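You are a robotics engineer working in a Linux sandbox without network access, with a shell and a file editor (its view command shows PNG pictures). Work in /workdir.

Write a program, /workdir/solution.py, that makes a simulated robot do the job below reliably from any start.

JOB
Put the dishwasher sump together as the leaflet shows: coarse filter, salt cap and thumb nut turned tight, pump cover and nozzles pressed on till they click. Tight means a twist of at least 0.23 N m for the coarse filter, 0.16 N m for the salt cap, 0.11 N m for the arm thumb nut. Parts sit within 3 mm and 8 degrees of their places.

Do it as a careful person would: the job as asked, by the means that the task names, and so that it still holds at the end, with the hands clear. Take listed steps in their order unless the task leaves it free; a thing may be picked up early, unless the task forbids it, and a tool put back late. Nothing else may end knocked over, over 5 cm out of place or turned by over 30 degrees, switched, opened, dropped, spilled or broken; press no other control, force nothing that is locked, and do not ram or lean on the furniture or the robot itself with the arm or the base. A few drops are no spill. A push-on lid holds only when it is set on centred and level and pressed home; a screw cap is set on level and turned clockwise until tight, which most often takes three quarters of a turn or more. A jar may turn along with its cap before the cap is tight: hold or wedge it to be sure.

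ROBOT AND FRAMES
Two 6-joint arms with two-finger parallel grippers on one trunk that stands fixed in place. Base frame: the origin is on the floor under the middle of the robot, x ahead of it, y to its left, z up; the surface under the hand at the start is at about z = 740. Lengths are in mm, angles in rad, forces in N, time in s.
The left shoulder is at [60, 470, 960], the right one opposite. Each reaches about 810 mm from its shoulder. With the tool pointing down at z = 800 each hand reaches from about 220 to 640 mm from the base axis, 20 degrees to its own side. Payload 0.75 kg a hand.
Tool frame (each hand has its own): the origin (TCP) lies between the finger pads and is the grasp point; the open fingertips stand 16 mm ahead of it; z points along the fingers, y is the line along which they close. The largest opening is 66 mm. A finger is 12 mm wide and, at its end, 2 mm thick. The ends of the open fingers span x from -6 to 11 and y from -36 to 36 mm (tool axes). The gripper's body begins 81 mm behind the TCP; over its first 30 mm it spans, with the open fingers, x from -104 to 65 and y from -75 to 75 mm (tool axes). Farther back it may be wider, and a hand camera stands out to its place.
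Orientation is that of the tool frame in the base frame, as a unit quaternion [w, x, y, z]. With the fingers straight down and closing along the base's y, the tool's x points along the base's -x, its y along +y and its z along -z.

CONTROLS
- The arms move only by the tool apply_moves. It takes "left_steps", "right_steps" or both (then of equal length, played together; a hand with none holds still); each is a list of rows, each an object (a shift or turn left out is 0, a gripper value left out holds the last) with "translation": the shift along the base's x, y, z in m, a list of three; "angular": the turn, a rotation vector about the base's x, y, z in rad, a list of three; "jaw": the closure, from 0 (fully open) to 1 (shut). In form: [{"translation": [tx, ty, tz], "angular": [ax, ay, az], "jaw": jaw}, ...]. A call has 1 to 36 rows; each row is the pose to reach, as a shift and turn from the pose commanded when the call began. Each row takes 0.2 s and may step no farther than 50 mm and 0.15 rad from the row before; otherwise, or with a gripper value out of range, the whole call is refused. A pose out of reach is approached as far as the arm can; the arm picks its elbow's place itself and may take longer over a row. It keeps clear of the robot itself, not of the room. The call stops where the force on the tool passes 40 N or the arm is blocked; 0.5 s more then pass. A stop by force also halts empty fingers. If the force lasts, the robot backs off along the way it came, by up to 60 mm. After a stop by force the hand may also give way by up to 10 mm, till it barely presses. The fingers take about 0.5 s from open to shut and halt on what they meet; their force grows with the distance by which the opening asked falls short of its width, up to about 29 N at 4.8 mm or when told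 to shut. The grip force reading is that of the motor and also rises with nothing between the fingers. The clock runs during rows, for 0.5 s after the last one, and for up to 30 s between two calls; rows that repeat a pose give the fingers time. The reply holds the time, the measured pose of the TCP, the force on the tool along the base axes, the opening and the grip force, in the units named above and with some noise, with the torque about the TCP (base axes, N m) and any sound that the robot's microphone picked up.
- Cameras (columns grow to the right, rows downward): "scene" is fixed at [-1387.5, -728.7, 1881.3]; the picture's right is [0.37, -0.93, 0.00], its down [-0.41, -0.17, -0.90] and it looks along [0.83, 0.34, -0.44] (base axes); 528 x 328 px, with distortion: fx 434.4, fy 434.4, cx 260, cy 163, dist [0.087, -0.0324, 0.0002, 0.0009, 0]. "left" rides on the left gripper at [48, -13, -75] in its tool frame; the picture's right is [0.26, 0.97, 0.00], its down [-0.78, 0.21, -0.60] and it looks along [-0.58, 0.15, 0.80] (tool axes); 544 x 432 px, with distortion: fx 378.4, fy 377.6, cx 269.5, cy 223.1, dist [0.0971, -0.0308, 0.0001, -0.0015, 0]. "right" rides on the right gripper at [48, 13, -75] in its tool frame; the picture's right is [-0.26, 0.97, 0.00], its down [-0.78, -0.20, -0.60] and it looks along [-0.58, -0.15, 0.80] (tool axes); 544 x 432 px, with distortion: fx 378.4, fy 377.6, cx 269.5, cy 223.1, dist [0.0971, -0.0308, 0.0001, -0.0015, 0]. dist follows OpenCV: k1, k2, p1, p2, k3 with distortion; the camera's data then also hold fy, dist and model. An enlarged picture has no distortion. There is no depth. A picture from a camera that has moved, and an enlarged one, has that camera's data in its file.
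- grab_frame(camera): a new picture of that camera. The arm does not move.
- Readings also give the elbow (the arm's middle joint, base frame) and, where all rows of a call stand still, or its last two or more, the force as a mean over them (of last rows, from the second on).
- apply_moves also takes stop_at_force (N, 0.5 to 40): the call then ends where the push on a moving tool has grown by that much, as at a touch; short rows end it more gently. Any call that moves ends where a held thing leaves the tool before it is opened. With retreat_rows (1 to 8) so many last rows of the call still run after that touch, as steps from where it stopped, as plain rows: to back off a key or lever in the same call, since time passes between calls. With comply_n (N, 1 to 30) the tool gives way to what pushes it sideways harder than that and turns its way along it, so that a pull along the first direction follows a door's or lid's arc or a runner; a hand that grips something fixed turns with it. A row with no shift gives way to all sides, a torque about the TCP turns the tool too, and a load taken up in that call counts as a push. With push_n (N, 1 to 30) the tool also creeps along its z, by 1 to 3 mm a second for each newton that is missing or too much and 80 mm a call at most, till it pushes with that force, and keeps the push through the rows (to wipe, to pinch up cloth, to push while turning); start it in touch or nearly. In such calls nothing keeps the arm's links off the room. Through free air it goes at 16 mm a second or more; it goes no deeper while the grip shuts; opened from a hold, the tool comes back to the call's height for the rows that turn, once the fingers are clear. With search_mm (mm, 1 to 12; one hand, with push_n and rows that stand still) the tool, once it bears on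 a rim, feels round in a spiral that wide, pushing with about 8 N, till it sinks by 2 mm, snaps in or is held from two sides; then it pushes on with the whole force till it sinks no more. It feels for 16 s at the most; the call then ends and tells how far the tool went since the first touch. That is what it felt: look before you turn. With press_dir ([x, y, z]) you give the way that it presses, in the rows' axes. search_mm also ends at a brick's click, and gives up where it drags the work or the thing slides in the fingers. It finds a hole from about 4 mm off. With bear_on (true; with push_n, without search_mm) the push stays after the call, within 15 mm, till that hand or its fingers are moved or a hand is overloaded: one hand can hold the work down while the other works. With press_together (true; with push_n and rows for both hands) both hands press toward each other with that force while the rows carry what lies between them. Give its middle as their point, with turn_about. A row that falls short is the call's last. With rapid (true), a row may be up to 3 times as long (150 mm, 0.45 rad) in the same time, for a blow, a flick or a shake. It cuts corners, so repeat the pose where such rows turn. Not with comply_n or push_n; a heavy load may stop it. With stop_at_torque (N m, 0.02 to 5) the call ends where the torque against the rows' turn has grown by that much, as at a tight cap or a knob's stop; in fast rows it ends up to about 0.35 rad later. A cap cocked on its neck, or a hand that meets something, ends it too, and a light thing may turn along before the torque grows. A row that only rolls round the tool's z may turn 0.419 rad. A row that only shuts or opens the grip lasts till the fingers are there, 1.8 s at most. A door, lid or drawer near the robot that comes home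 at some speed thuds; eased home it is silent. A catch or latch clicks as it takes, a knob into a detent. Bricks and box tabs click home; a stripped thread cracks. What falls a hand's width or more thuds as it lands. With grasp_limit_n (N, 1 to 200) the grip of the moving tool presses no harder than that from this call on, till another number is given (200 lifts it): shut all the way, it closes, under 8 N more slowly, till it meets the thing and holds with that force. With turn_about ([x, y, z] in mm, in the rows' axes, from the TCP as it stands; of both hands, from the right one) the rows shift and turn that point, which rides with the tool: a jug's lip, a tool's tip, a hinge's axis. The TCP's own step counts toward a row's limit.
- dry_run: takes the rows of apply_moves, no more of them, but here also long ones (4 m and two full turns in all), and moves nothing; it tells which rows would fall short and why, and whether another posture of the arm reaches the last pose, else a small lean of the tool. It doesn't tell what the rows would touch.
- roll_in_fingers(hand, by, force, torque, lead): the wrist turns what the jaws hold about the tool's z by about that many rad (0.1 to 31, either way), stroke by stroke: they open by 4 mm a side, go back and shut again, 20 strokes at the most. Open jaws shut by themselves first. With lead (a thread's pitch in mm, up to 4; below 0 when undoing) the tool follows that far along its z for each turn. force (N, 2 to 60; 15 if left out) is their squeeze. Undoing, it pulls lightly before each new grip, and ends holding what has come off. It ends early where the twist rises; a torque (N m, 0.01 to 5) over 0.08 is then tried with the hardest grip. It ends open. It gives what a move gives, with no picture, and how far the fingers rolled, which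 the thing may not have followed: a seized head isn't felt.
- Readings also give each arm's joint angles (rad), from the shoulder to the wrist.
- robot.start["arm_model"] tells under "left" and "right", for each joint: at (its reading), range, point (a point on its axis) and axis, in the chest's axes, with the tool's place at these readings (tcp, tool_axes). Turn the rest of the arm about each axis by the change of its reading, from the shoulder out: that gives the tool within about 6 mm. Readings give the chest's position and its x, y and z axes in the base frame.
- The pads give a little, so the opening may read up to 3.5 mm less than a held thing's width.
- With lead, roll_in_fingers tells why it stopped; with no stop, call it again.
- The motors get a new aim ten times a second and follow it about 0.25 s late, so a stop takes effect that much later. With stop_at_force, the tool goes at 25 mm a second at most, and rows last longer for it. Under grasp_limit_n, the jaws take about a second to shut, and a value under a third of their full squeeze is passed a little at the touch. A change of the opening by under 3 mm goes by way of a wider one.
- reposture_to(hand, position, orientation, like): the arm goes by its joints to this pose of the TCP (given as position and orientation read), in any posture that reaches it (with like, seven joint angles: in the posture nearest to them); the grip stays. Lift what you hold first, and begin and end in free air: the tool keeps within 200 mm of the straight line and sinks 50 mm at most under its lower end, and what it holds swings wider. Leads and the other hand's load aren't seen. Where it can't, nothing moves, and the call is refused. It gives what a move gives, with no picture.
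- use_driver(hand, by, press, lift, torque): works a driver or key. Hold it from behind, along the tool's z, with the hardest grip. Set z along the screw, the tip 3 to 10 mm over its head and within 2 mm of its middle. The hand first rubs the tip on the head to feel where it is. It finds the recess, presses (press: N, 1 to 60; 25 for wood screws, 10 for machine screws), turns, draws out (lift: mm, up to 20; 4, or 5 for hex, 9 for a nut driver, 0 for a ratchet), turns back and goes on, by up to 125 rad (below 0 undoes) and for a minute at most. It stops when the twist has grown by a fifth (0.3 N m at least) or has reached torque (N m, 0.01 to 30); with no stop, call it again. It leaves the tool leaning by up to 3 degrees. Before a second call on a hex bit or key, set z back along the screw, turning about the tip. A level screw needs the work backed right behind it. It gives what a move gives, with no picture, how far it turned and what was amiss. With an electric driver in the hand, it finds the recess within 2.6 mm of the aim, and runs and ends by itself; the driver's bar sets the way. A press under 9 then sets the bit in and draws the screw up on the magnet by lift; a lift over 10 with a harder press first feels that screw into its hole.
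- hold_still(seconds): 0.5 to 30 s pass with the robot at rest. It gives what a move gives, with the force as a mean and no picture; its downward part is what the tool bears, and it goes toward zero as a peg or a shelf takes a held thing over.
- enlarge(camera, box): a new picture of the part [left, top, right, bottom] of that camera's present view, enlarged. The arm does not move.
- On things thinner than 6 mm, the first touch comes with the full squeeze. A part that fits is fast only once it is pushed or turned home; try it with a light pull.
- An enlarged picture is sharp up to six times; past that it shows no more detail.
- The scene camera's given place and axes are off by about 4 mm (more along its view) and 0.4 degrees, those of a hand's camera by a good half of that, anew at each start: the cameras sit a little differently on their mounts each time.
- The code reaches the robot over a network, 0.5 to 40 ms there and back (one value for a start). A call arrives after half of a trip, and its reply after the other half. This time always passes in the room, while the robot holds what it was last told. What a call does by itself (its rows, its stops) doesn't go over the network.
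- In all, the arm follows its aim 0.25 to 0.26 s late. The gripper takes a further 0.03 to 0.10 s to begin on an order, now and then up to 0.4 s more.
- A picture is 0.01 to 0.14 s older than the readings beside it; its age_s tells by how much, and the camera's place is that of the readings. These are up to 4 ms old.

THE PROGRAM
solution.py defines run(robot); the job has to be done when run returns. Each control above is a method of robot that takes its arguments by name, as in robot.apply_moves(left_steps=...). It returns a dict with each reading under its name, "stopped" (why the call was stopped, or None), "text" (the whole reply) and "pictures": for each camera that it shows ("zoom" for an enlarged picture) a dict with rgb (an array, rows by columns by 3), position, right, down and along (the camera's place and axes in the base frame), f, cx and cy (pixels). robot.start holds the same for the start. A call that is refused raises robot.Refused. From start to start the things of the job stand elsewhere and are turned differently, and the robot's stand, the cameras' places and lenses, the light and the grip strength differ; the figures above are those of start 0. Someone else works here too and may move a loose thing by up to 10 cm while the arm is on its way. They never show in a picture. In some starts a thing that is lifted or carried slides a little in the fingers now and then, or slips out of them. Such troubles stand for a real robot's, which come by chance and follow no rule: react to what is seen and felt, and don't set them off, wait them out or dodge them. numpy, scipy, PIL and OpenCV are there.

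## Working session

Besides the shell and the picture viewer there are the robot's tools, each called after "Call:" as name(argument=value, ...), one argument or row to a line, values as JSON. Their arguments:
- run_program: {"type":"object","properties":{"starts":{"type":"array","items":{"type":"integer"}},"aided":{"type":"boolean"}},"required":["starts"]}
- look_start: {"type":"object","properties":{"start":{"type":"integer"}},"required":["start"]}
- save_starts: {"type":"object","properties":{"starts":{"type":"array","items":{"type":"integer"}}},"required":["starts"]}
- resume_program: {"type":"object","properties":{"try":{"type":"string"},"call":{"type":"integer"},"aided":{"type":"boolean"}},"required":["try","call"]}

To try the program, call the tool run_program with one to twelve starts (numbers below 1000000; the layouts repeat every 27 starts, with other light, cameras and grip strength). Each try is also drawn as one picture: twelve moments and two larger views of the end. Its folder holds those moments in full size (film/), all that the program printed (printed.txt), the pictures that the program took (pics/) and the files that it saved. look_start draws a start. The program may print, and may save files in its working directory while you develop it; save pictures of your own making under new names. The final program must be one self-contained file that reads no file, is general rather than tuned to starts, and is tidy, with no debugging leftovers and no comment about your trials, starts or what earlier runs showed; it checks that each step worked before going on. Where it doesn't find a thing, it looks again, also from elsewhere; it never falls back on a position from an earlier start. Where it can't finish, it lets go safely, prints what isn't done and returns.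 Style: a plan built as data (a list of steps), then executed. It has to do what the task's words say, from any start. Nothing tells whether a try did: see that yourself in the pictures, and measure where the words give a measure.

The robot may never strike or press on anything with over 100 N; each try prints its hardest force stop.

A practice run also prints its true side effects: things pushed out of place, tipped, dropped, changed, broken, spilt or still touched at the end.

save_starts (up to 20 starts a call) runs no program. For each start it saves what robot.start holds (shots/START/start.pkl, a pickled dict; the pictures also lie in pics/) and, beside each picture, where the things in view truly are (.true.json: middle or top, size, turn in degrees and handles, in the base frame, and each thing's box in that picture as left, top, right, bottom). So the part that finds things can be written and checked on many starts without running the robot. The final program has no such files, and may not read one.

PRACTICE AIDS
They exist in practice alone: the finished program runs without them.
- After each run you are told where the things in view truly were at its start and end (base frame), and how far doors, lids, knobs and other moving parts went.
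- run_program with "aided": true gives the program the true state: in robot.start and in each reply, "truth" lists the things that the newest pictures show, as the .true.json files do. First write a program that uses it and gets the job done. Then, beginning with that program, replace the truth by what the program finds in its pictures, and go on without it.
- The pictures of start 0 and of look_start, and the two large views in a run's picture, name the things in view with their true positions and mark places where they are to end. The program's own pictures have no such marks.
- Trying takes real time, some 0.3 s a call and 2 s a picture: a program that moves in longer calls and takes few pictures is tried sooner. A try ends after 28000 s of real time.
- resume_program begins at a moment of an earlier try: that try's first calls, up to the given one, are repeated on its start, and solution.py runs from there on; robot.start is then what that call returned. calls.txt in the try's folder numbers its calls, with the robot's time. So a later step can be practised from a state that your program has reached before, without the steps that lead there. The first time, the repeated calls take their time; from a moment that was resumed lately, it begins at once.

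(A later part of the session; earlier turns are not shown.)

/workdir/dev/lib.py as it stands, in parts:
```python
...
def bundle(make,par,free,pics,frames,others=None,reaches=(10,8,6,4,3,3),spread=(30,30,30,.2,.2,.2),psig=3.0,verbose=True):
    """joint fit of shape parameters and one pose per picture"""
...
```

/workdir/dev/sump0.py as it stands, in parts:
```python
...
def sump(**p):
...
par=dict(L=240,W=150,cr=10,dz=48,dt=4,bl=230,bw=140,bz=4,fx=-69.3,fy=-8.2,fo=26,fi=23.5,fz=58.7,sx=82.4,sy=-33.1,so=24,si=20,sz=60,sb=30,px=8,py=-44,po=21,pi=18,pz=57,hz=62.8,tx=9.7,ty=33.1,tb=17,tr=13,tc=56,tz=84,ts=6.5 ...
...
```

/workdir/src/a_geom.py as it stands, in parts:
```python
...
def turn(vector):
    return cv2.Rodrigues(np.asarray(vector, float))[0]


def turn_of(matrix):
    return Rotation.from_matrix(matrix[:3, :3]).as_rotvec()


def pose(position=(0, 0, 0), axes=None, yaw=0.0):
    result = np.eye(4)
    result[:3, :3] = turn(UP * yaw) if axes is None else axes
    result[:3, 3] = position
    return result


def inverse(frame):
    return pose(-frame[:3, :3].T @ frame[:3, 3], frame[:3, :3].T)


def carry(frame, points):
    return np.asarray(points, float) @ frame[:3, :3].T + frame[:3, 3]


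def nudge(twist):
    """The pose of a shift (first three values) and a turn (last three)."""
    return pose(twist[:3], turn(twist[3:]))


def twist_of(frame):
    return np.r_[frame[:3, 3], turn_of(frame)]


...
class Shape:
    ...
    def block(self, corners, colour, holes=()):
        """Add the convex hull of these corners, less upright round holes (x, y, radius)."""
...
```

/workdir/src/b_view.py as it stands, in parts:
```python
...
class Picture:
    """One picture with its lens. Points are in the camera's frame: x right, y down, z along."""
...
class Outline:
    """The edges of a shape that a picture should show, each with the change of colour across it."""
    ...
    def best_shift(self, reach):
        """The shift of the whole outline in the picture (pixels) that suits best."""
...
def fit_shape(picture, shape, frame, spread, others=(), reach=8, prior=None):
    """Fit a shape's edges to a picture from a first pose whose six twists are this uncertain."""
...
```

Call:
run_program(
  starts=[0,2,22],
  aided=true,
)

```text
start 0: the program ran to its end; ended at 150 s after 179 calls; force stops 0; side effects: none; picture: runs/007_start0/film.png
truly, at the start (base frame, mm): dishwasher sump middle [525.0, 35.0, 798.0], turned -90.0 degrees; sump seal middle [321.0, 192.0, 751.0], turned -115.0 degrees; flat screen middle [595.0, 259.0, 750.0], turned -91.0 degrees; fine filter middle [408.0, 163.0, 769.0], turned 172.0 degrees; pump impeller middle [658.0, -44.0, 753.0], turned -141.0 degrees; bearing ring middle [403.0, -176.0, 744.0], turned 133.0 degrees; spray arm middle [322.0, -31.0, 750.0], turned -83.0 degrees; coarse filter middle [630.0, -207.0, 773.0], turned 179.0 degrees; pump cover middle [494.0, -223.0, 756.0], turned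 18.0 degrees; salt cap middle [483.0, -139.0, 750.0], turned 168.0 degrees; arm thumb nut middle [403.0, -37.0, 749.0], turned -76.0 degrees; blue nozzle middle [347.0, 291.0, 747.0], turned -119.0 degrees; orange nozzle middle [414.0, -228.0, 749.0], turned -119.0 degrees; blue nozzle middle [409.0, -93.0, 747.0], turned -109.0 degrees; seal rest middle [321.0, 192.0, 744.0], turned -115.0 degrees; yellow baby bottle middle [400.0, -305.0, 796.0], turned -90.0 degrees
truly, at the end (base frame, mm): dishwasher sump middle [525.0, 35.0, 798.0], turned -90.0 degrees; flat screen middle [595.0, 259.0, 750.0], turned -91.0 degrees; fine filter middle [408.0, 163.0, 769.0], turned 172.0 degrees; bearing ring middle [403.0, -176.0, 744.0], turned 133.0 degrees; spray arm middle [322.0, -31.0, 750.0], turned -83.0 degrees; coarse filter middle [630.0, -207.0, 773.0], turned 179.0 degrees; pump cover middle [494.0, -223.0, 756.0], turned 18.0 degrees; salt cap middle [483.0, -139.0, 750.0], turned 168.0 degrees; arm thumb nut middle [403.0, -37.0, 749.0], turned -76.0 degrees; orange nozzle middle [414.0, -228.0, 749.0], turned -119.0 degrees; outlet pipe middle [310.0, 405.0, 777.0], turned -90.0 degrees; yellow baby bottle middle [400.0, -305.0, 796.0], turned -90.0 degrees; dip tube middle [395.0, 447.0, 774.0], turned -90.0 degrees; trap cup middle [393.0, 367.0, 764.0], turned -90.0 degrees; yellow collar middle [410.0, -420.0, 749.0], turned -90.0 degrees; bottle teat middle [315.0, -300.0, 758.0], turned -90.0 degrees

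start 2: the program ran to its end; ended at 148 s after 179 calls; force stops 0; side effects: none; picture: runs/007_start2/film.png
truly, at the start (base frame, mm): dishwasher sump middle [521.0, -18.0, 798.0], turned -91.0 degrees; sump seal middle [362.0, 111.0, 751.0], turned -101.0 degrees; flat screen middle [524.0, 194.0, 750.0], turned -168.0 degrees; fine filter middle [291.0, 223.0, 769.0], turned 5.0 degrees; pump impeller middle [642.0, 34.0, 753.0], turned -89.0 degrees; bearing ring middle [377.0, -249.0, 744.0], turned 154.0 degrees; spray arm middle [297.0, -70.0, 750.0], turned -88.0 degrees; coarse filter middle [639.0, -230.0, 773.0], turned 1.0 degrees; pump cover middle [523.0, -215.0, 756.0], turned 129.0 degrees; salt cap middle [388.0, 27.0, 750.0], turned -84.0 degrees; arm thumb nut middle [262.0, -282.0, 749.0], turned 22.0 degrees; blue nozzle middle [391.0, 203.0, 747.0], turned 45.0 degrees; orange nozzle middle [401.0, -96.0, 749.0], turned 135.0 degrees; blue nozzle middle [328.0, -275.0, 747.0], turned -88.0 degrees; orange nozzle middle [429.0, -168.0, 749.0], turned 36.0 degrees; seal rest middle [362.0, 111.0, 744.0], turned -101.0 degrees
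truly, at the end (base frame, mm): dishwasher sump middle [521.0, -18.0, 798.0], turned -91.0 degrees; sump seal middle [362.0, 111.0, 751.0], turned -101.0 degrees; flat screen middle [524.0, 194.0, 750.0], turned -168.0 degrees; fine filter middle [291.0, 223.0, 769.0], turned 5.0 degrees; pump impeller middle [642.0, 34.0, 753.0], turned -89.0 degrees; bearing ring middle [377.0, -249.0, 744.0], turned 154.0 degrees; spray arm middle [297.0, -70.0, 750.0], turned -88.0 degrees; coarse filter middle [639.0, -230.0, 773.0], turned 1.0 degrees; pump cover middle [523.0, -215.0, 756.0], turned 129.0 degrees; salt cap middle [388.0, 27.0, 750.0], turned -84.0 degrees; arm thumb nut middle [262.0, -282.0, 749.0], turned 22.0 degrees; blue nozzle middle [391.0, 203.0, 747.0], turned 45.0 degrees; orange nozzle middle [429.0, -168.0, 749.0], turned 36.0 degrees; yellow baby bottle middle [400.0, -355.0, 796.0], turned -90.0 degrees; outlet pipe middle [310.0, 355.0, 777.0], turned -90.0 degrees; dip tube middle [395.0, 397.0, 774.0], turned -90.0 degrees

start 22: the program ran to its end; ended at 151 s after 179 calls; force stops 0; side effects: none; picture: runs/007_start22/film.png
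truly, at the start (base frame, mm): dishwasher sump middle [525.0, -65.0, 798.0], turned -90.0 degrees; sump seal middle [415.0, 159.0, 751.0], turned -65.0 degrees; flat screen middle [579.0, 148.0, 750.0], turned -35.0 degrees; fine filter middle [304.0, 220.0, 769.0], turned 8.0 degrees; pump impeller middle [691.0, -340.0, 753.0], turned 81.0 degrees; bearing ring middle [340.0, -320.0, 744.0], turned -26.0 degrees; spray arm middle [310.0, -55.0, 750.0], turned -90.0 degrees; coarse filter middle [632.0, -248.0, 773.0], turned 48.0 degrees; pump cover middle [472.0, -258.0, 756.0], turned -54.0 degrees; salt cap middle [341.0, -241.0, 750.0], turned 129.0 degrees; arm thumb nut middle [275.0, -346.0, 749.0], turned 101.0 degrees; blue nozzle middle [369.0, -1.0, 747.0], turned -29.0 degrees; orange nozzle middle [640.0, -81.0, 749.0], turned -146.0 degrees; blue nozzle middle [356.0, 63.0, 747.0], turned -142.0 degrees; orange nozzle middle [265.0, -105.0, 749.0], turned 33.0 degrees; seal rest middle [415.0, 159.0, 744.0], turned -65.0 degrees
truly, at the end (base frame, mm): dishwasher sump middle [525.0, -65.0, 798.0], turned -90.0 degrees; sump seal middle [415.0, 159.0, 751.0], turned -65.0 degrees; flat screen middle [579.0, 148.0, 750.0], turned -35.0 degrees; fine filter middle [304.0, 220.0, 769.0], turned 8.0 degrees; pump impeller middle [691.0, -340.0, 753.0], turned 81.0 degrees; bearing ring middle [340.0, -320.0, 744.0], turned -26.0 degrees; spray arm middle [310.0, -55.0, 750.0], turned -90.0 degrees; coarse filter middle [632.0, -248.0, 773.0], turned 48.0 degrees; pump cover middle [472.0, -258.0, 756.0], turned -54.0 degrees; salt cap middle [341.0, -241.0, 750.0], turned 129.0 degrees; arm thumb nut middle [275.0, -346.0, 749.0], turned 101.0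 degrees; blue nozzle middle [369.0, -1.0, 747.0], turned -29.0 degrees; orange nozzle middle [640.0, -81.0, 749.0], turned -146.0 degrees; orange nozzle middle [265.0, -105.0, 749.0], turned 33.0 degrees; yellow baby bottle middle [400.0, -405.0, 796.0], turned -90.0 degrees; dip tube middle [395.0, 347.0, 774.0], turned -90.0 degrees
```

```bash
cd /workdir; df -h . | tail -1; du -sh runs; cat > dev/kin.py <<'E'
exec(open('/workdir/dev/sump0.py').read().split('if __name__')[0])
par.update(dz=47,dt=5,bl=230,bw=138,bz=3,fx=-68,fy=-8,fo=25.8,fi=23.4,fz=57.5,sx=86,sy=-32,so=24,si=19.8,sz=63,sb=36,px=10,py=-45,po=22,pi=19,pz=57,hz=63,tx=10,ty=34,tb=18,tr=13.5,tc=56,tz=85,ts=7,nx=-96,ny=44,nr=3,nz=58,rx=-68,ry=60,rl=76,rw=4,rz=51)
SG={'left':np.array([-1,1,1,-1,1,-1.]),'right':np.ones(6)}
SH={'left':np.array([60,470,960.]),'right':np.array([60,-470,960.])}
OFF=[(0,0,0),(0,0,0),(59.55,0,300),(0,0,200),(0,0,100),(0,0,104.7)];AX=[2,1,1,2,1,2]
def chain(h,q):
    T=pose(SH[h]);out=[]
    for o,a,v in zip(OFF,AX,q):
        T=T@pose(o,turn(np.eye(3)[a]*v));out.append(T)
    return out+[T@pose((0,0,95))]
def fk(h,q): return chain(h,q)[-1]
def jac(h,q):
    c=chain(h,q);p=c[-1][:3,3]
    return np.array([np.r_[np.cross(T[:3,a],p-T[:3,3]),T[:3,a]] for T,a in zip(c,AX)]).T
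def ikn(h,T,q):
    q=np.array(q,float)
    for i in range(8):
        F=fk(h,q);q=q+np.linalg.solve(jac(h,q),np.r_[T[:3,3]-F[:3,3],turn_of(T[:3,:3]@F[:3,:3].T)])
    return q
def readq(o,h): return np.delete(o[h+'_joint angles'],2)*SG[h]
def readT(o,h):
    q=o[h+'_orientation'];return pose(o[h+'_position'],Rotation.from_quat(list(q[1:])+list(q[:1])).as_matrix())
def mount(h):
    s=1 if h=='left' else -1
    R=np.array([[.2560*s,-.7757,-.577],[.9667,.2054*s,.1527*s],[0,-.5968,.8024]])
    return pose((47.8,-12.9*s,-75.35),Rotation.from_matrix(R).as_matrix())
E
cat > dev/cal0.py <<'E'
exec(open('/workdir/dev/kin.py').read())
sh=sump(**par);out={}
for s,W in((0,(525,35,-90)),(2,(521,-18,-91)),(22,(525,-65,-90))):
    L=pickle.load(open(f'runs/007_start{s}/log.pkl','rb'));W=pose((W[0],W[1],740),yaw=np.radians(W[2]))
    rec=[];corr={}
    for o in L[1:]:
        if 'cmd' in o: last=o;continue
        h=list(o['pictures'])[0]
        if last['cmd'][1][2]==1072:continue
        p=Picture(o['pictures'][h]);q=ikn(h,p.read@inverse(mount(h)),readq(last,h))
        best=None
        for c in [corr.get(h,np.eye(4))]:
            F=inverse(p.read@c)@W
            for R in (45,12):
                d=Outline(p,sh,F,spacing=7).best_shift(R)/p.focal;F=pose(axes=turn([-d[1],d[0],0]))@F
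                f=fit_shape(p,sh,F,(30,30,30,.2,.2,.2),reach=10);F=f.frame
        if f.share>.55: corr[h]=inverse(p.read)@W@inverse(F)
        rec.append(dict(h=h,q=q,F=F,Wt=f.weight,share=f.share,n=f.count,read=p.read,data=o['pictures'][h],last=last))
    print(s,np.array([r['share'] for r in rec]))
    out[s]=(W,rec)
pickle.dump(out,open('dev/cal0.pkl','wb'))
E
time python3 dev/cal0.py
```

```text
/dev/vda        252G  1.7G   80G   3% /
300M	runs
0 [0.64 0.67 0.71 0.61 0.72 0.7  0.71 0.71 0.72 0.72 0.71 0.65 0.72 0.66 0.69 0.64 0.6  0.62 0.62 0.64 0.63 0.62 0.61 0.64 0.63 0.62 0.67 0.65 0.75 0.61 0.66 0.64 0.69 0.64 0.76 0.74 0.69 0.61 0.7
 0.7  0.71 0.7  0.73 0.69 0.71 0.68 0.73 0.74 0.71 0.69 0.41 0.75 0.76 0.75 0.75 0.77 0.75 0.78 0.71 0.72 0.69 0.71 0.63 0.66 0.72 0.76 0.76 0.78]
2 [0.73 0.69 0.77 0.76 0.74 0.74 0.76 0.74 0.75 0.72 0.76 0.74 0.72 0.65 0.69 0.72 0.71 0.74 0.74 0.75 0.75 0.76 0.75 0.76 0.79 0.64 0.71 0.7  0.76 0.58 0.79 0.71 0.64 0.74 0.63 0.67 0.77 0.76 0.69
 0.69 0.7  0.67 0.71 0.69 0.7  0.72 0.79 0.76 0.74 0.74 0.76 0.72 0.71 0.71 0.74 0.72 0.72 0.71 0.78 0.68 0.78 0.74 0.76 0.73 0.7  0.73 0.68 0.66]
22 [0.64 0.68 0.72 0.71 0.68 0.68 0.67 0.67 0.67 0.7  0.7  0.7  0.66 0.67 0.68 0.69 0.68 0.67 0.66 0.66 0.66 0.66 0.66 0.67 0.74 0.73 0.65 0.68 0.72 0.69 0.76 0.73 0.71 0.65 0.73 0.71 0.75 0.68 0.66
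 0.65 0.66 0.63 0.65 0.66 0.65 0.75 0.74 0.76 0.7  0.79 0.76 0.8  0.8  0.8  0.79 0.8  0.79 0.79 0.77 0.77 0.79 0.72 0.73 0.75 0.66 0.73 0.76 0.74]
real	0m29.631s
user	0m29.316s
sys	0m2.072s
```

```bash
cd /workdir; cat > dev/cal1.py <<'E'
exec(open('/workdir/dev/kin.py').read())
D=pickle.load(open('dev/cal0.pkl','rb'))
R=[r for s in D for r in D[s][1] if r['share']>.6]
sel=R[::4]
par,fr=bundle(sump,par,[k for k in par if k not in('L','W','top','sb','tc')],[Picture(r['data']) for r in sel],[r['F'] for r in sel],reaches=(4,3,3))
sh=sump(**par)
for s in D:
    for r in D[s][1]:
        f=fit_shape(Picture(r['data']),sh,r['F'],(30,30,30,.2,.2,.2),reach=5);r.update(F=f.frame,Wt=f.weight,share=f.share)
pickle.dump(D,open('dev/cal1.pkl','wb'));pickle.dump(par,open('dev/par1.pkl','wb'))
for s in D:
    W,rec=D[s]
    for i,r in enumerate(rec):
        if s==0 and (4<=i%34<11 or i%34<3):
            T=W@inverse(r['F'])@inverse(mount(r['h']));T0=fk(r['h'],r['q'])
            print(s,r['h'],r['q'],T[:3,3]-T0[:3,3],np.degrees(turn_of(T[:3,:3]@T0[:3,:3].T)),'dq',np.degrees(ikn(r['h'],T,r['q'])-r['q']))
E
time python3 dev/cal1.py
```

```text
share [0.67 0.74 0.75 0.75 0.64 0.65 0.66 0.77 0.69 0.76 0.76 0.75 0.79 0.78 0.8  0.78 0.83 0.71 0.79 0.78 0.67 0.8  0.81 0.65 0.86 0.69 0.75 0.76 0.83 0.8  0.77 0.82 0.82 0.76 0.79 0.74 0.76 0.75 0.68
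 0.69 0.7  0.78 0.78 0.7  0.69 0.81 0.84 0.85 0.77 0.8  0.79]
cr=10.24(0.10), dz=47.04(0.05), dt=4.77(0.04), bl=228.57(0.07), bw=138.82(0.06), bz=4.60(0.08), fx=-68.07(0.03), fy=-8.16(0.03), fo=26.06(0.02), fi=23.20(0.02), fz=57.51(0.06), sx=85.79(0.03), sy=-32.13(0.03), so=23.78(0.02), si=19.79(0.02), sz=62.69(0.06), px=9.89(0.03), py=-44.14(0.02), po=21.50(0.02), pi=19.34(0.03), pz=56.85(0.06), hz=62.36(0.09), tx=10.10(0.03), ty=33.97(0.04), tb=17.92(0.04), tr=13.39(0.03), tz=84.95(0.07), ts=6.89(0.02), nx=-95.89(0.06), ny=44.06(0.07), nr=2.70(0.04), nz=57.83(0.11), rx=-67.84(0.06), ry=59.92(0.02), rl=76.02(0.12), rw=4.43(0.05), rz=51.27(0.07)
0 left [-0.6   0.1   1.84 -0.39  0.94  0.51] [ 2.31 -0.3  -2.62] [0.34 0.5  0.38] dq [ 0.11  0.76 -0.6   0.2   0.31 -0.5 ]
0 left [-0.91  0.36  1.36  0.09  1.27 -0.32] [ 3.74  2.15 -2.53] [0.48 0.26 0.39] dq [ 0.47  0.59 -0.48  0.08  0.42  0.1 ]
0 left [-0.69  0.22  1.88 -0.17  0.62  0.59] [ 3.11 -0.04 -2.55] [0.3  0.42 0.3 ] dq [ 0.24  0.82 -0.81  0.11  0.5  -0.2 ]
0 left [-0.84  0.21  1.83  0.03  0.74  0.13] [ 3.76  0.81 -2.81] [0.45 0.34 0.53] dq [ 0.37  0.82 -0.73  0.12  0.48 -0.21]
0 left [-0.84  0.21  1.84  0.04  0.74  0.13] [ 3.53  1.06 -2.92] [0.41 0.24 0.4 ] dq [ 0.37  0.73 -0.55  0.14  0.3  -0.08]
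0 left [-0.84  0.21  1.84  0.03  0.73  0.13] [ 3.68  1.03 -2.76] [0.38 0.32 0.44] dq [ 0.41  0.74 -0.62  0.03  0.37 -0.03]
0 left [-0.84  0.21  1.83  0.04  0.75  0.13] [ 3.44  1.06 -2.74] [0.53 0.35 0.49] dq [ 0.35  0.78 -0.71  0.17  0.57 -0.21]
0 left [-0.83  0.18  1.85  0.03  0.73  0.14] [ 3.64  0.84 -2.89] [0.36 0.24 0.44] dq [ 0.37  0.74 -0.56  0.12  0.24 -0.12]
0 left [-0.83  0.19  1.83  0.02  0.74  0.14] [ 3.66  1.   -2.78] [0.32 0.41 0.52] dq [ 0.44  0.75 -0.63 -0.09  0.39 -0.04]
0 left [-0.84  0.19  1.85  0.05  0.73  0.13] [ 3.78  1.14 -2.89] [0.43 0.14 0.4 ] dq [ 0.37  0.72 -0.53  0.26  0.23 -0.15]
0 right [ 0.48  0.51  1.25  0.37  1.19 -1.5 ] [-0.9   3.95  2.04] [-2.05 -4.28  2.41] dq [ 1.69 -1.3   1.4  -3.52 -2.74 -0.99]
0 right [ 0.79  0.8   0.82 -0.04  1.52 -0.38] [0.17 7.15 5.31] [-0.71 -3.95  2.89] dq [ 1.67 -1.07  1.17 -3.32 -2.39 -0.91]
0 right [ 0.94  0.83  0.72 -0.17  1.4   0.35] [-3.02  7.02  8.18] [-0.32 -3.96  3.02] dq [ 1.62 -1.73  2.37 -3.23 -2.9  -0.89]
0 right [ 0.82  0.84  0.7  -0.01  1.65 -0.38] [0.11 7.19 4.42] [-0.52 -3.98  2.61] dq [ 1.69 -1.08  1.19 -3.32 -2.45 -0.92]
0 right [ 0.82  0.84  0.68 -0.01  1.67 -0.37] [0.46 6.69 4.24] [-0.52 -3.91  2.5 ] dq [ 1.6  -1.07  1.24 -3.27 -2.45 -0.95]
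0 right [ 0.82  0.84  0.69 -0.01  1.66 -0.38] [0.24 7.27 4.53] [-0.52 -3.9   2.62] dq [ 1.65 -0.96  0.98 -3.26 -2.31 -1.01]
0 right [ 0.82  0.86  0.68 -0.02  1.67 -0.38] [-3.49  2.98 -3.66] [-1.76 -2.91  2.66] dq [ 1.7  -1.09  2.82 -3.39 -2.41 -0.92]
0 right [ 0.81  0.81  0.7  -0.01  1.66 -0.38] [2.12 6.86 5.83] [-0.46 -3.11  2.51] dq [ 1.26  0.19 -1.43 -2.62 -0.57 -1.42]
0 right [ 0.82  0.81  0.7  -0.02  1.66 -0.38] [0.66 7.02 5.01] [-0.52 -3.8   2.55] dq [ 1.58 -0.75  0.52 -3.18 -1.97 -1.09]
0 right [ 0.82  0.85  0.69 -0.01  1.66 -0.38] [0.27 7.19 4.53] [-0.57 -3.99  2.6 ] dq [ 1.69 -1.01  1.05 -3.37 -2.34 -0.92]
real	0m26.851s
user	0m27.231s
sys	0m0.360s
```

```bash
cd /workdir; cat > dev/cal2.py <<'E'
exec(open('/workdir/dev/kin.py').read())
D=pickle.load(open('dev/cal1.pkl','rb'))
def grav(h,q):
    """levers (m) of point masses about each joint: elbow, wrist, hand"""
    c=chain(h,q);pts=[(1,c[2][:3,3]),(3,c[4][:3,3]),(5,carry(c[5],(0,0,-10)))]
    out=np.zeros((3,6))
    for k,(last,p) in enumerate(pts):
        for j in range(last+1): out[k,j]=np.cross(p-c[j][:3,3],[0,0,-1])@c[j][:3,AX[j]]/1000
    return out
def model(mode,h,r,x):
    q=r['q'];g=r['g'];dq=x[:6].copy()
    if 'g' in mode:
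        dq[1]+=x[12]*g[0,1]+x[13]*g[2,1];dq[2]+=x[14]*g[2,2];dq[3]+=x[15]*g[2,3];dq[4]+=x[16]*g[2,4]
    if 's' in mode: dq+=x[17:23]*(q-r['qm'])
    return fk(h,q+dq)@mount(h)@nudge(x[6:12])
for mode in ('','g','gs'):
  for s in D:
    W,rec=D[s];rec=[r for r in rec if r['share']>.6]
    for r in rec:r['g']=grav(r['h'],r['q']);r['qm']=np.mean([a['q'] for a in rec if a['h']==r['h']],0)
    sg=np.r_[[.05]*6,[2.5]*3,[.004]*3,[.1]*5,[.05]*6];N=len(sg)
    def res(x,raw=False):
        W2=W@nudge([x[-3],x[-2],0,0,0,x[-1]]);o=[]
        for r in rec:
            xx=x[:N] if r['h']=='left' else x[N:2*N]
            e=twist_of(inverse(r['F'])@inverse(model(mode,r['h'],r,xx))@W2)
            if 'L' not in r:r['L']=np.linalg.cholesky(np.linalg.inv(np.linalg.inv(r['Wt'])*4+np.diag([.2]*3+[.001]*3)**2)).T
            o.append(e if raw else r['L']@e)
        return np.array(o) if raw else np.r_[np.ravel(o),x[:N]/sg,x[N:2*N]/sg,x[-3:]/[.4,.4,.006]]
    z=least_squares(res,np.zeros(2*N+3),loss='soft_l1',x_scale=np.r_[sg,sg,1,1,.01],max_nfev=12);x=z.x;e=res(x,True)
    print(mode,s,'cost %.0f'%z.cost,'rms',1.48*np.median(abs(e[:,:3]),0),np.degrees(1.48*np.median(abs(e[:,3:]),0)),'max',abs(e[:,:3]).max(0),'W',x[-3:]*[1,1,57])
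    if mode:
      for xx in(x[:N],x[N:2*N]):print('    off',np.degrees(xx[:6]),'mt',xx[6:9],np.degrees(xx[9:12]),'g',np.degrees(xx[12:17]),'s',xx[17:]*100)
E
time python3 dev/cal2.py
```

```text
 0 cost 436 rms [0.54 0.55 0.46] [0.18 0.11 0.1 ] max [ 7.98  6.99 11.79] W [-0.15 -0.   -0.04]
 2 cost 671 rms [0.88 0.9  0.72] [0.17 0.27 0.33] max [2.78 2.88 3.85] W [-1.35 -1.67  0.12]
 22 cost 555 rms [0.94 0.83 0.72] [0.15 0.21 0.24] max [2.53 1.97 2.78] W [-2.1  -1.62  0.1 ]
g 0 cost 719 rms [0.92 0.63 1.55] [0.3  0.12 0.12] max [8.47 6.79 9.11] W [-0.05 -0.02 -0.03]
    off [ 0.38  0.61 -0.42  0.08  0.6  -0.05] mt [-0.02  0.46  0.63] [-0.02  0.    0.  ] g [-0.64  0.14 -0.44 -0.49 -0.02] s [-0.  0. -0.  0. -0.  0.]
    off [ 1.57 -0.01 -0.07 -3.06 -1.85 -0.92] mt [-0.03 -0.34 -0.51] [ 0.02 -0.01 -0.01] g [-0.4  -0.16  0.15  0.73  0.12] s [-0. -0.  0.  0.  0. -0.]
g 2 cost 661 rms [0.79 0.89 0.9 ] [0.13 0.26 0.33] max [2.89 2.85 3.63] W [-0.43 -1.11  0.07]
    off [ 0.46  1.16 -2.3  -0.82  0.65 -1.01] mt [-0.13  0.83 -3.81] [ 0.04 -0.09 -0.08] g [ 1.45 -2.05  6.27 -0.08  4.8 ] s [-0.  0. -0.  0. -0.  0.]
    off [-0.71 -0.42  0.74  1.81 -0.64 -4.29] mt [-0.48  2.53 -2.17] [ 0.29 -0.03 -0.05] g [ 1.99 -1.08  0.27 -0.39  2.8 ] s [ 0.  0. -0.  0.  0.  0.]
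g 22 cost 543 rms [0.86 0.85 0.67] [0.17 0.22 0.25] max [2.61 2.07 2.6 ] W [-0.24 -0.34 -0.02]
    off [-0.25  0.73  0.19  1.15  0.12  0.53] mt [1.61 2.77 1.22] [-0.01  0.03  0.01] g [-0.66 -0.72 -0.73 -1.97  0.35] s [-0.  0.  0.  0.  0.  0.]
    off [-0.34  0.16 -0.12  0.88  0.62  0.28] mt [-0.69 -0.79  0.5 ] [0.05 0.06 0.06] g [ 0.33 -0.22 -0.5   2.17  0.88] s [-0.  0. -0.  0. -0.  0.]
gs 0 cost 722 rms [1.19 0.52 0.6 ] [0.57 0.19 0.15] max [ 9.26  5.82 11.36] W [-0.   -0.02 -0.03]
    off [ 0.36  0.35 -0.26  0.08  0.25 -0.03] mt [0.06 0.19 0.21] [-0.01  0.    0.  ] g [-0.05  0.4  -0.28 -0.11  0.01] s [-0.89 -0.52 -0.01  0.55  0.2  -0.09]
    off [ 1.42 -0.   -0.58 -2.87 -1.01 -1.34] mt [ 0.18 -0.03 -0.01] [ 0.    0.01 -0.01] g [-0.01 -0.1  -0.78  0.21 -0.04] s [ 0.77  0.06  0.33 -0.73 -0.25 -0.38]
gs 2 cost 672 rms [0.85 0.98 0.83] [0.27 0.24 0.31] max [2.81 2.66 3.89] W [-0.04 -0.08 -0.09]
    off [ 0.58  0.08 -0.15 -0.85  0.87 -0.78] mt [ 0.1  -0.08 -0.29] [ 0.02 -0.02 -0.02] g [-0.3  -0.1   0.07  0.17  0.15] s [ 0.65 -0.18 -0.27 -0.46 -0.7  -0.33]
    off [-0.74 -0.28  0.3   1.81 -0.08 -4.19] mt [-0.71  0.27 -0.04] [ 0.01 -0.02 -0.04] g [-0.24 -0.56  0.46  0.13  0.08] s [ 0.12  0.13 -0.59 -0.91 -0.96 -0.43]
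gs 22 cost 519 rms [0.96 0.83 0.64] [0.17 0.19 0.23] max [2.84 1.81 2.5 ] W [-0.3  -0.18 -0.02]
    off [-0.25  0.77  0.36  1.13  0.08  0.51] mt [1.63 3.05 0.19] [0.03 0.02 0.01] g [-0.23 -0.68 -1.73 -0.52  0.47] s [-0.52 -0.31 -0.03  0.19  0.06 -0.25]
    off [-0.35  0.41 -0.28  0.89  0.59  0.28] mt [-0.75 -1.46  0.52] [0.06 0.09 0.08] g [-0.6  -0.47 -0.03  0.26  2.03] s [-0.7  -0.18 -0.59 -0.84 -0.33 -0.41]
real	0m53.645s
user	1m2.072s
sys	0m0.084s
```

```bash
cd /workdir; cat >> dev/kin.py <<'E'
def grav(h,q):
    c=chain(h,q);pts=[(1,c[2][:3,3]),(3,c[4][:3,3]),(5,carry(c[5],(0,0,-10)))]
    out=np.zeros((3,6))
    for k,(last,p) in enumerate(pts):
        for j in range(last+1): out[k,j]=np.cross(p-c[j][:3,3],[0,0,-1])@c[j][:3,AX[j]]/1000
    return out
E
cat > dev/cal2.py <<'E'
exec(open('/workdir/dev/kin.py').read())
D=pickle.load(open(sys.argv[1],'rb'))
def feats(mode,r):
    """6 x n: joint error per parameter, and priors"""
    q=r['q'];g=r['g'];cols=[np.eye(6)];sg=[.05]*6
    def add(j,v,s):c=np.zeros((6,1));c[j]=v;cols.append(c);sg.append(s)
    if 'g' in mode:
        add(1,g[0,1],.1)
        for j in (1,2,3,4):add(j,g[2,j],.1)
    if 's' in mode:
        for j in range(6):add(j,q[j]-r['qm'][j],.03)
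    if 'h' in mode:
        for j in range(6):add(j,np.sin(q[j]),.01);add(j,np.cos(q[j]),.01)
    if '2' in mode:
        for j in range(6):add(j,np.sin(2*q[j]),.01);add(j,np.cos(2*q[j]),.01)
    if 'b' in mode:
        for j in range(6):add(j,r['dir'][j],.01)
    if 'f' in mode:
        for j in range(6):add(j,r['tau'][j],.01)
    return np.hstack(cols),np.array(sg)
def adj(T):
    R,p=T[:3,:3],T[:3,3];K=np.cross(np.eye(3),p);return np.block([[R,K@R],[0*R,R]])
for s in D:
  W,rec=D[s];rec=[r for r in rec if r['share']>.6]
  for r in rec:
    h=r['h'];r['g']=grav(h,r['q']);r['qm']=np.mean([a['q'] for a in rec if a['h']==h],0)
    r['tau']=jac(h,r['q']).T@np.r_[r['last'][h+'_wrist_force'],np.array(r['last'][h+'_ft_torque'])*1000]/1000
    r['L']=np.linalg.cholesky(np.linalg.inv(np.linalg.inv(r['Wt'])*4+np.diag([.2]*3+[.001]*3)**2)).T
  for mode in sys.argv[2:]:
    for r in rec:r['A'],sg=feats(mode,r)
    sg=np.r_[[2.5]*3,[.004]*3,sg];N=len(sg);SGM=np.r_[sg,sg,[.4,.4,.1,.001,.001,.006] if 'w' not in mode else [5,5,5,.02,.02,.02]];x=np.zeros(2*N+6)
    for it in range(8):
        H=np.diag(1/SGM**2);g=-x/SGM**2;E=[];cost=0;DQ=[]
        for r in rec:
            h=r['h'];o=0 if h=='left' else N;xx=x[o:o+N];q=r['q']+r['A']@xx[6:];T=fk(h,q);C=T@mount(h)@nudge(xx[:6]);W2=W@nudge(x[-6:])
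            e=twist_of(inverse(r['F'])@inverse(C)@W2);J=np.zeros((6,len(x)))
            J[:,-6:]=np.eye(6);J[:,o:o+6]=-adj(inverse(W2)@C);Jq=-adj(inverse(W2)@pose(T[:3,3]))@jac(h,q);J[:,o+6:o+N]=Jq@r['A']
            z=r['L']@e;w=1/(1+z@z/12) if it>1 else 1;J=r['L']@J;H+=w*J.T@J;g-=w*J.T@z;E.append(e);cost+=12*np.log1p(z@z/12);DQ.append(-np.linalg.solve(Jq,e))
        x+=np.linalg.solve(H,g)
    e=np.array(E)
    print(mode,s,'cost %.0f'%cost,'rms',1.48*np.median(abs(e[:,:3]),0),np.degrees(1.48*np.median(abs(e[:,3:]),0)),'max',abs(e[:,:3]).max(0),'W',x[-6:]*[1,1,1,57,57,57])
    if 'v' in mode:
      for xx in(x[:N],x[N:2*N]):print('    mt',xx[:3],np.degrees(xx[3:6]),'off',np.degrees(xx[6:12]),np.degrees(xx[12:]))
    if 'V' in mode and s==2:
      for r,d,ee in zip(rec,DQ,e):
        if r['h']=='right':print(r['q'],np.degrees(d),ee[:3],r['tau'],r['data']['age_s'])
E
time python3 dev/cal2.py dev/cal1.pkl o g gs gh gh2 gf gw gvV
```

```text
o 0 cost 347 rms [0.3  0.26 0.24] [0.11 0.09 0.08] max [ 8.36  7.05 11.59] W [-2.69  0.49 -0.   -0.08 -0.22  0.52]
g 0 cost 321 rms [0.3  0.29 0.23] [0.09 0.07 0.08] max [ 8.41  7.02 11.51] W [-1.56  0.52 -0.01 -0.06 -0.21  0.49]
gs 0 cost 296 rms [0.26 0.26 0.22] [0.1  0.07 0.07] max [ 8.45  7.01 11.46] W [-0.82  0.59  0.   -0.06 -0.18  0.43]
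gh 0 cost 286 rms [0.26 0.26 0.2 ] [0.1  0.08 0.07] max [ 8.45  7.02 11.51] W [-0.9   0.58  0.   -0.06 -0.17  0.4 ]
gh2 0 cost 277 rms [0.28 0.24 0.23] [0.09 0.08 0.07] max [ 8.47  7.06 11.56] W [-0.81  0.58  0.   -0.06 -0.16  0.37]
gf 0 cost 305 rms [0.32 0.27 0.22] [0.08 0.07 0.07] max [ 8.55  7.21 11.5 ] W [-1.49  0.58 -0.01 -0.07 -0.2   0.47]
gw 0 cost 270 rms [0.28 0.26 0.2 ] [0.08 0.06 0.06] max [ 8.5   6.92 11.43] W [-4.79  1.84 -1.88 -0.08 -0.27  0.74]
gvV 0 cost 321 rms [0.3  0.29 0.23] [0.09 0.07 0.08] max [ 8.41  7.02 11.51] W [-1.56  0.52 -0.01 -0.06 -0.21  0.49]
    mt [0.12 0.22 2.77] [-0.17  0.03  0.02] off [ 0.44  1.16 -0.68 -0.04  0.38 -0.47] [ 2.7  -3.22  2.5  -1.99 -0.83]
    mt [-1.71  1.73 -1.23] [ 0.15 -0.04 -0.02] off [ 1.8  -0.83 -0.07 -3.33 -2.13 -1.32] [ 1.87 -0.16  1.24  5.03 -0.55]
o 2 cost 1225 rms [0.93 0.92 0.82] [0.16 0.23 0.32] max [2.79 2.77 3.66] W [-1.   -0.73 -0.02  0.11 -0.03  0.09]
g 2 cost 1197 rms [0.86 0.91 0.8 ] [0.14 0.22 0.32] max [2.89 2.72 3.58] W [-0.39 -0.33 -0.03  0.11 -0.03  0.1 ]
gs 2 cost 1106 rms [0.69 0.91 0.64] [0.16 0.22 0.31] max [2.84 2.96 3.27] W [-0.39 -0.39 -0.01  0.08 -0.06  0.1 ]
gh 2 cost 1091 rms [0.65 0.88 0.58] [0.16 0.21 0.3 ] max [2.75 2.78 3.36] W [-0.33 -0.42 -0.01  0.08 -0.05  0.07]
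gh2 2 cost 1062 rms [0.57 0.87 0.68] [0.16 0.22 0.28] max [2.78 2.96 3.34] W [-0.29 -0.38 -0.01  0.09 -0.04  0.05]
gf 2 cost 1170 rms [0.82 1.02 0.75] [0.15 0.21 0.32] max [2.91 2.7  3.6 ] W [-0.42 -0.27 -0.03  0.11 -0.04  0.09]
gw 2 cost 1167 rms [0.86 0.92 0.73] [0.13 0.23 0.35] max [2.92 2.74 3.48] W [-3.66 -0.1  -4.98  0.2   0.01  0.22]
gvV 2 cost 1197 rms [0.86 0.91 0.8 ] [0.14 0.22 0.32] max [2.89 2.72 3.58] W [-0.39 -0.33 -0.03  0.11 -0.03  0.1 ]
    mt [-0.19  0.15 -2.99] [ 0.06 -0.06 -0.05] off [ 0.48  1.5  -2.2  -0.79  0.59 -1.02] [ 3.17 -3.66  6.17 -0.16  4.37]
    mt [-0.54  2.19 -1.96] [ 0.25 -0.04 -0.06] off [-0.71 -0.25  0.01  1.74 -0.72 -4.34] [ 2.21 -1.56  2.79 -0.53  0.52]
[ 0.59  0.67  1.03  0.26  1.43 -1.09] [-0.05 -0.68  0.97 -0.09 -0.28  0.3 ] [ 2.89 -0.97  0.79] [ 0.49  1.9   3.87 -0.4   2.48 -0.04] 0.108
[ 0.91  0.56  0.99 -0.06  1.52  0.44] [-0.18 -0.05  0.19  0.26 -0.16 -0.33] [-0.48 -0.39 -0.81] [-0.2   1.69  2.06  0.06  0.95  0.  ] 0.126
[ 0.75  0.6   1.05 -0.01  1.5  -0.44] [ 0.2  -0.16 -0.03 -0.12  0.22  0.47] [ 0.19 -0.78  1.43] [ 0.08 -0.61 -0.32 -0.05 -0.06 -0.01] 0.107
[ 0.73  0.61  1.08  0.09  1.39 -0.34] [ 0.18 -0.08 -0.24 -0.45  0.68 -0.03] [ 2.31 -1.59  0.92] [ 0.04 -1.51 -1.5   0.05 -0.46 -0.02] 0.118
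[ 0.92  0.73  0.95 -0.15  1.31  0.63] [-0.15 -0.34  0.54  0.33 -0.36 -0.5 ] [-0.47 -0.75  0.17] [-0.48  1.57  3.84  0.16  2.79  0.02] 0.109
[ 0.92  0.73  0.95 -0.16  1.31  0.64] [ 0.01 -0.12  0.21  0.07 -0.14  0.34] [ 0.04 -0.49  0.  ] [-0.27 -0.54  0.7   0.01  0.91  0.03] 0.133
[ 0.92  0.73  0.95 -0.15  1.31  0.62] [-0.03 -0.13  0.22  0.07 -0.16 -0.21] [-0.27 -0.19  0.13] [ 0.08 -0.88 -0.21 -0.03  0.36  0.01] 0.135
[ 0.92  0.78  0.93 -0.15  1.32  0.63] [-0.1   0.48 -0.77  0.34  0.86 -0.21] [ 1.15 -1.86 -1.98] [ 0.52 -1.13 -4.33 -0.05 -3.55 -0.02] 0.124
[ 0.92  0.72  0.96 -0.16  1.3   0.63] [ 0.24 -0.65  1.36 -0.5  -1.3   0.38] [-1.17  1.28  0.79] [-0.47  0.89  3.37  0.03  2.72  0.  ] 0.123
[ 0.92  0.77  0.94 -0.16  1.32  0.64] [ 0.16  0.24 -0.55 -0.36  0.69  0.13] [ 1.42 -0.21  0.5 ] [ 0.4  -0.77 -3.96 -0.09 -3.36  0.08] 0.113
[ 0.92  0.72  0.96 -0.15  1.31  0.63] [-0.16 -0.28  0.6   0.49 -0.62 -0.16] [-1.57 -0.87 -0.65] [-0.35  2.14  4.23  0.22  2.9   0.01] 0.112
[ 0.78  0.42  1.23  0.07  1.4  -0.17] [ 0.25  0.29 -0.11 -0.3  -0.25  0.59] [-0.3   1.53 -1.81] [ 0.14 -0.18 -3.3   0.08 -2.82 -0.02] 0.126
[ 0.99  0.65  1.04 -0.18  1.17  0.99] [-0.14 -0.3   0.28  0.28  0.03 -0.52] [ 0.66 -0.61  0.88] [-0.61  1.78  4.06  0.16  2.71  0.03] 0.108
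[ 0.7   0.42  1.25  0.08  1.3  -0.57] [ 0.16  0.11 -0.04 -0.07 -0.18  0.86] [-0.79  1.03 -0.55] [ 0.34  0.8  -1.2   0.1  -1.5   0.02] 0.126
[ 0.43  0.55  1.24  0.37  1.28 -1.58] [ 0.12 -0.18  0.24 -0.13 -0.17  0.56] [ 0.28  0.34 -0.24] [ 0.36  1.04  3.07 -0.47  1.89 -0.01] 0.106
[ 0.97  0.52  1.08 -0.21  1.33  0.62] [-0.27 -0.31  0.58  0.32 -0.54 -0.7 ] [-0.77  0.37 -0.33] [-0.22  1.62  3.65  0.33  2.38  0.06] 0.116
[ 0.41  0.51  1.12  0.32  1.45 -1.52] [-0.06 -0.05  0.18  0.08 -0.12  0.06] [ 0.14  0.3  -0.22] [ 0.8   1.53  3.9  -0.35  2.53 -0.01] 0.136
[ 1.15  0.57  1.07 -0.51  1.4   1.11] [-0.27 -0.63  1.08  0.12 -0.89 -0.45] [-0.1   0.85 -0.17] [-1.17  1.12  3.4   0.44  2.49 -0.  ] 0.124
[ 1.15  0.58  1.06 -0.52  1.4   1.12] [-0.04 -0.21  0.39  0.04 -0.26  0.28] [ 0.24 -0.04 -0.14] [-1.42  1.69  3.73  0.39  2.51  0.03] 0.115
[ 1.15  0.58  1.06 -0.51  1.41  1.12] [-0.07 -0.22  0.35  0.05 -0.24 -0.34] [ 0.01 -0.15 -0.01] [-1.36  0.71  2.85  0.25  2.26  0.01] 0.116
[ 1.15  0.62  1.04 -0.51  1.42  1.11] [-0.25 -0.17 -0.06  0.55  0.09 -0.15] [ 0.2  -1.36 -0.07] [ 1.19  0.02 -2.95 -0.16 -2.73 -0.02] 0.115
[ 1.15  0.58  1.07 -0.52  1.4   1.12] [ 0.05 -0.09  0.56 -0.41 -0.51  0.16] [ 0.29  2.05 -0.5 ] [-0.87  1.93  3.31  0.47  1.97  0.01] 0.115
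[ 1.15  0.62  1.05 -0.52  1.41  1.12] [ 0.05  0.31 -0.35 -0.15  0.55 -0.14] [ 2.87 -0.21 -1.  ] [ 1.36 -0.59 -3.74 -0.47 -3.17 -0.04] 0.104
[ 1.15  0.57  1.08 -0.51  1.39  1.12] [-0.16 -0.33  0.43  0.25 -0.51 -0.07] [-1.61 -0.03  0.18] [-1.18  1.19  3.48  0.5   2.52 -0.01] 0.114
[ 1.13  0.57  1.35 -0.61  0.99  1.36] [-0.07 -0.02 -0.46  0.38  0.56 -0.21] [ 0.77 -0.28  1.55] [ 0.99 -1.65 -2.31 -0.27 -1.03 -0.02] 0.135
[ 0.87  0.72  0.97 -0.01  1.12  1.02] [ 0.17 -0.25  0.51 -0.35 -0.37 -0.03] [0.23 0.19 0.2 ] [-0.48  1.81  3.87 -0.17  2.64  0.01] 0.114
[ 1.04  0.51  1.25 -0.15  1.22  0.73] [-0.34  0.04  0.09  0.35 -0.4   0.02] [-0.01  1.64 -1.19] [ 0.55 -0.12 -3.22  0.1  -2.73  0.05] 0.127
[ 0.58  0.69  0.97  0.24  1.34 -1.17] [ 0.21 -0.57  1.12 -0.09 -0.84  0.54] [-0.63 -0.59 -0.35] [ 0.52  1.76  3.98 -0.29  2.8  -0.  ] 0.136
[ 0.46  0.86  0.62  0.28  1.56 -1.68] [ 0.06 -0.35  0.87  0.05 -0.46  0.24] [-0.53 -1.07 -0.93] [ 1.1   1.18  3.57 -0.03  3.67  0.02] 0.115
[ 0.58  0.49  1.43  0.22  0.9  -1.19] [-0.15  0.34 -0.55  0.26  0.46 -0.36] [-0.44  0.14 -0.14] [-0.57 -0.21 -3.17  0.1  -2.05 -0.01] 0.118
[ 0.57  0.59  1.12  0.2   1.42 -0.89] [ 0.01 -0.35  0.76 -0.01 -0.91 -0.49] [-1.2   1.26  0.27] [ 0.58  1.05  3.35 -0.11  2.32  0.01] 0.13
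[ 0.54  0.48  1.39  0.17  0.93 -1.32] [-0.04  0.13 -0.21  0.01  0.23  0.06] [ 0.27 -0.04 -0.36] [ 0.08  0.02 -3.2   0.12 -2.17 -0.05] 0.11
[ 0.57  0.67  0.98  0.08  1.37 -0.9 ] [-0.03 -0.61  1.05  0.04 -0.94 -0.27] [-0.42  0.84  1.04] [0.17 1.42 3.57 0.01 2.57 0.03] 0.123
[ 0.89  0.6   1.17 -0.19  1.28  0.54] [-0.14 -0.04  0.12  0.13 -0.24 -0.38] [-0.51  0.47 -0.13] [-0.26  2.08  1.67  0.16  0.33  0.01] 0.106
o 22 cost 1062 rms [0.89 0.9  0.76] [0.14 0.21 0.25] max [2.56 1.87 2.83] W [-0.95 -0.77 -0.02  0.02 -0.06  0.04]
g 22 cost 1027 rms [0.86 0.77 0.65] [0.18 0.19 0.25] max [2.92 1.99 2.55] W [-0.25 -0.49 -0.03  0.04 -0.01 -0.05]
gs 22 cost 978 rms [0.82 0.76 0.55] [0.17 0.18 0.24] max [3.13 1.71 2.54] W [-0.25 -0.24 -0.01 -0.   -0.04 -0.05]
gh 22 cost 980 rms [0.77 0.76 0.53] [0.17 0.18 0.25] max [3.16 1.76 2.6 ] W [-0.27 -0.28 -0.02  0.   -0.03 -0.04]
gh2 22 cost 957 rms [0.78 0.75 0.51] [0.21 0.18 0.22] max [3.24 1.79 2.68] W [-0.31 -0.19 -0.01  0.02 -0.04  0.  ]
gf 22 cost 1006 rms [0.83 0.78 0.65] [0.17 0.19 0.25] max [2.88 1.91 2.45] W [-0.33 -0.49 -0.03  0.03 -0.02 -0.06]
gw 22 cost 1011 rms [0.88 0.79 0.61] [0.18 0.21 0.25] max [2.78 1.92 2.51] W [-0.94 -1.97 -4.   -0.15  0.   -0.05]
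gvV 22 cost 1027 rms [0.86 0.77 0.65] [0.18 0.19 0.25] max [2.92 1.99 2.55] W [-0.25 -0.49 -0.03  0.04 -0.01 -0.05]
    mt [1.39 3.38 0.18] [0.04 0.07 0.04] off [-0.27  0.43  1.18  1.14  0.07  0.48] [-1.89  0.61 -4.04 -5.69 -0.84]
    mt [-0.74 -1.19  0.97] [0.05 0.09 0.08] off [-0.34 -0.07  0.07  0.89  0.58  0.28] [ 0.44 -0.05 -0.74  3.18  1.74]
real	0m7.128s
user	0m7.188s
sys	0m0.096s
```

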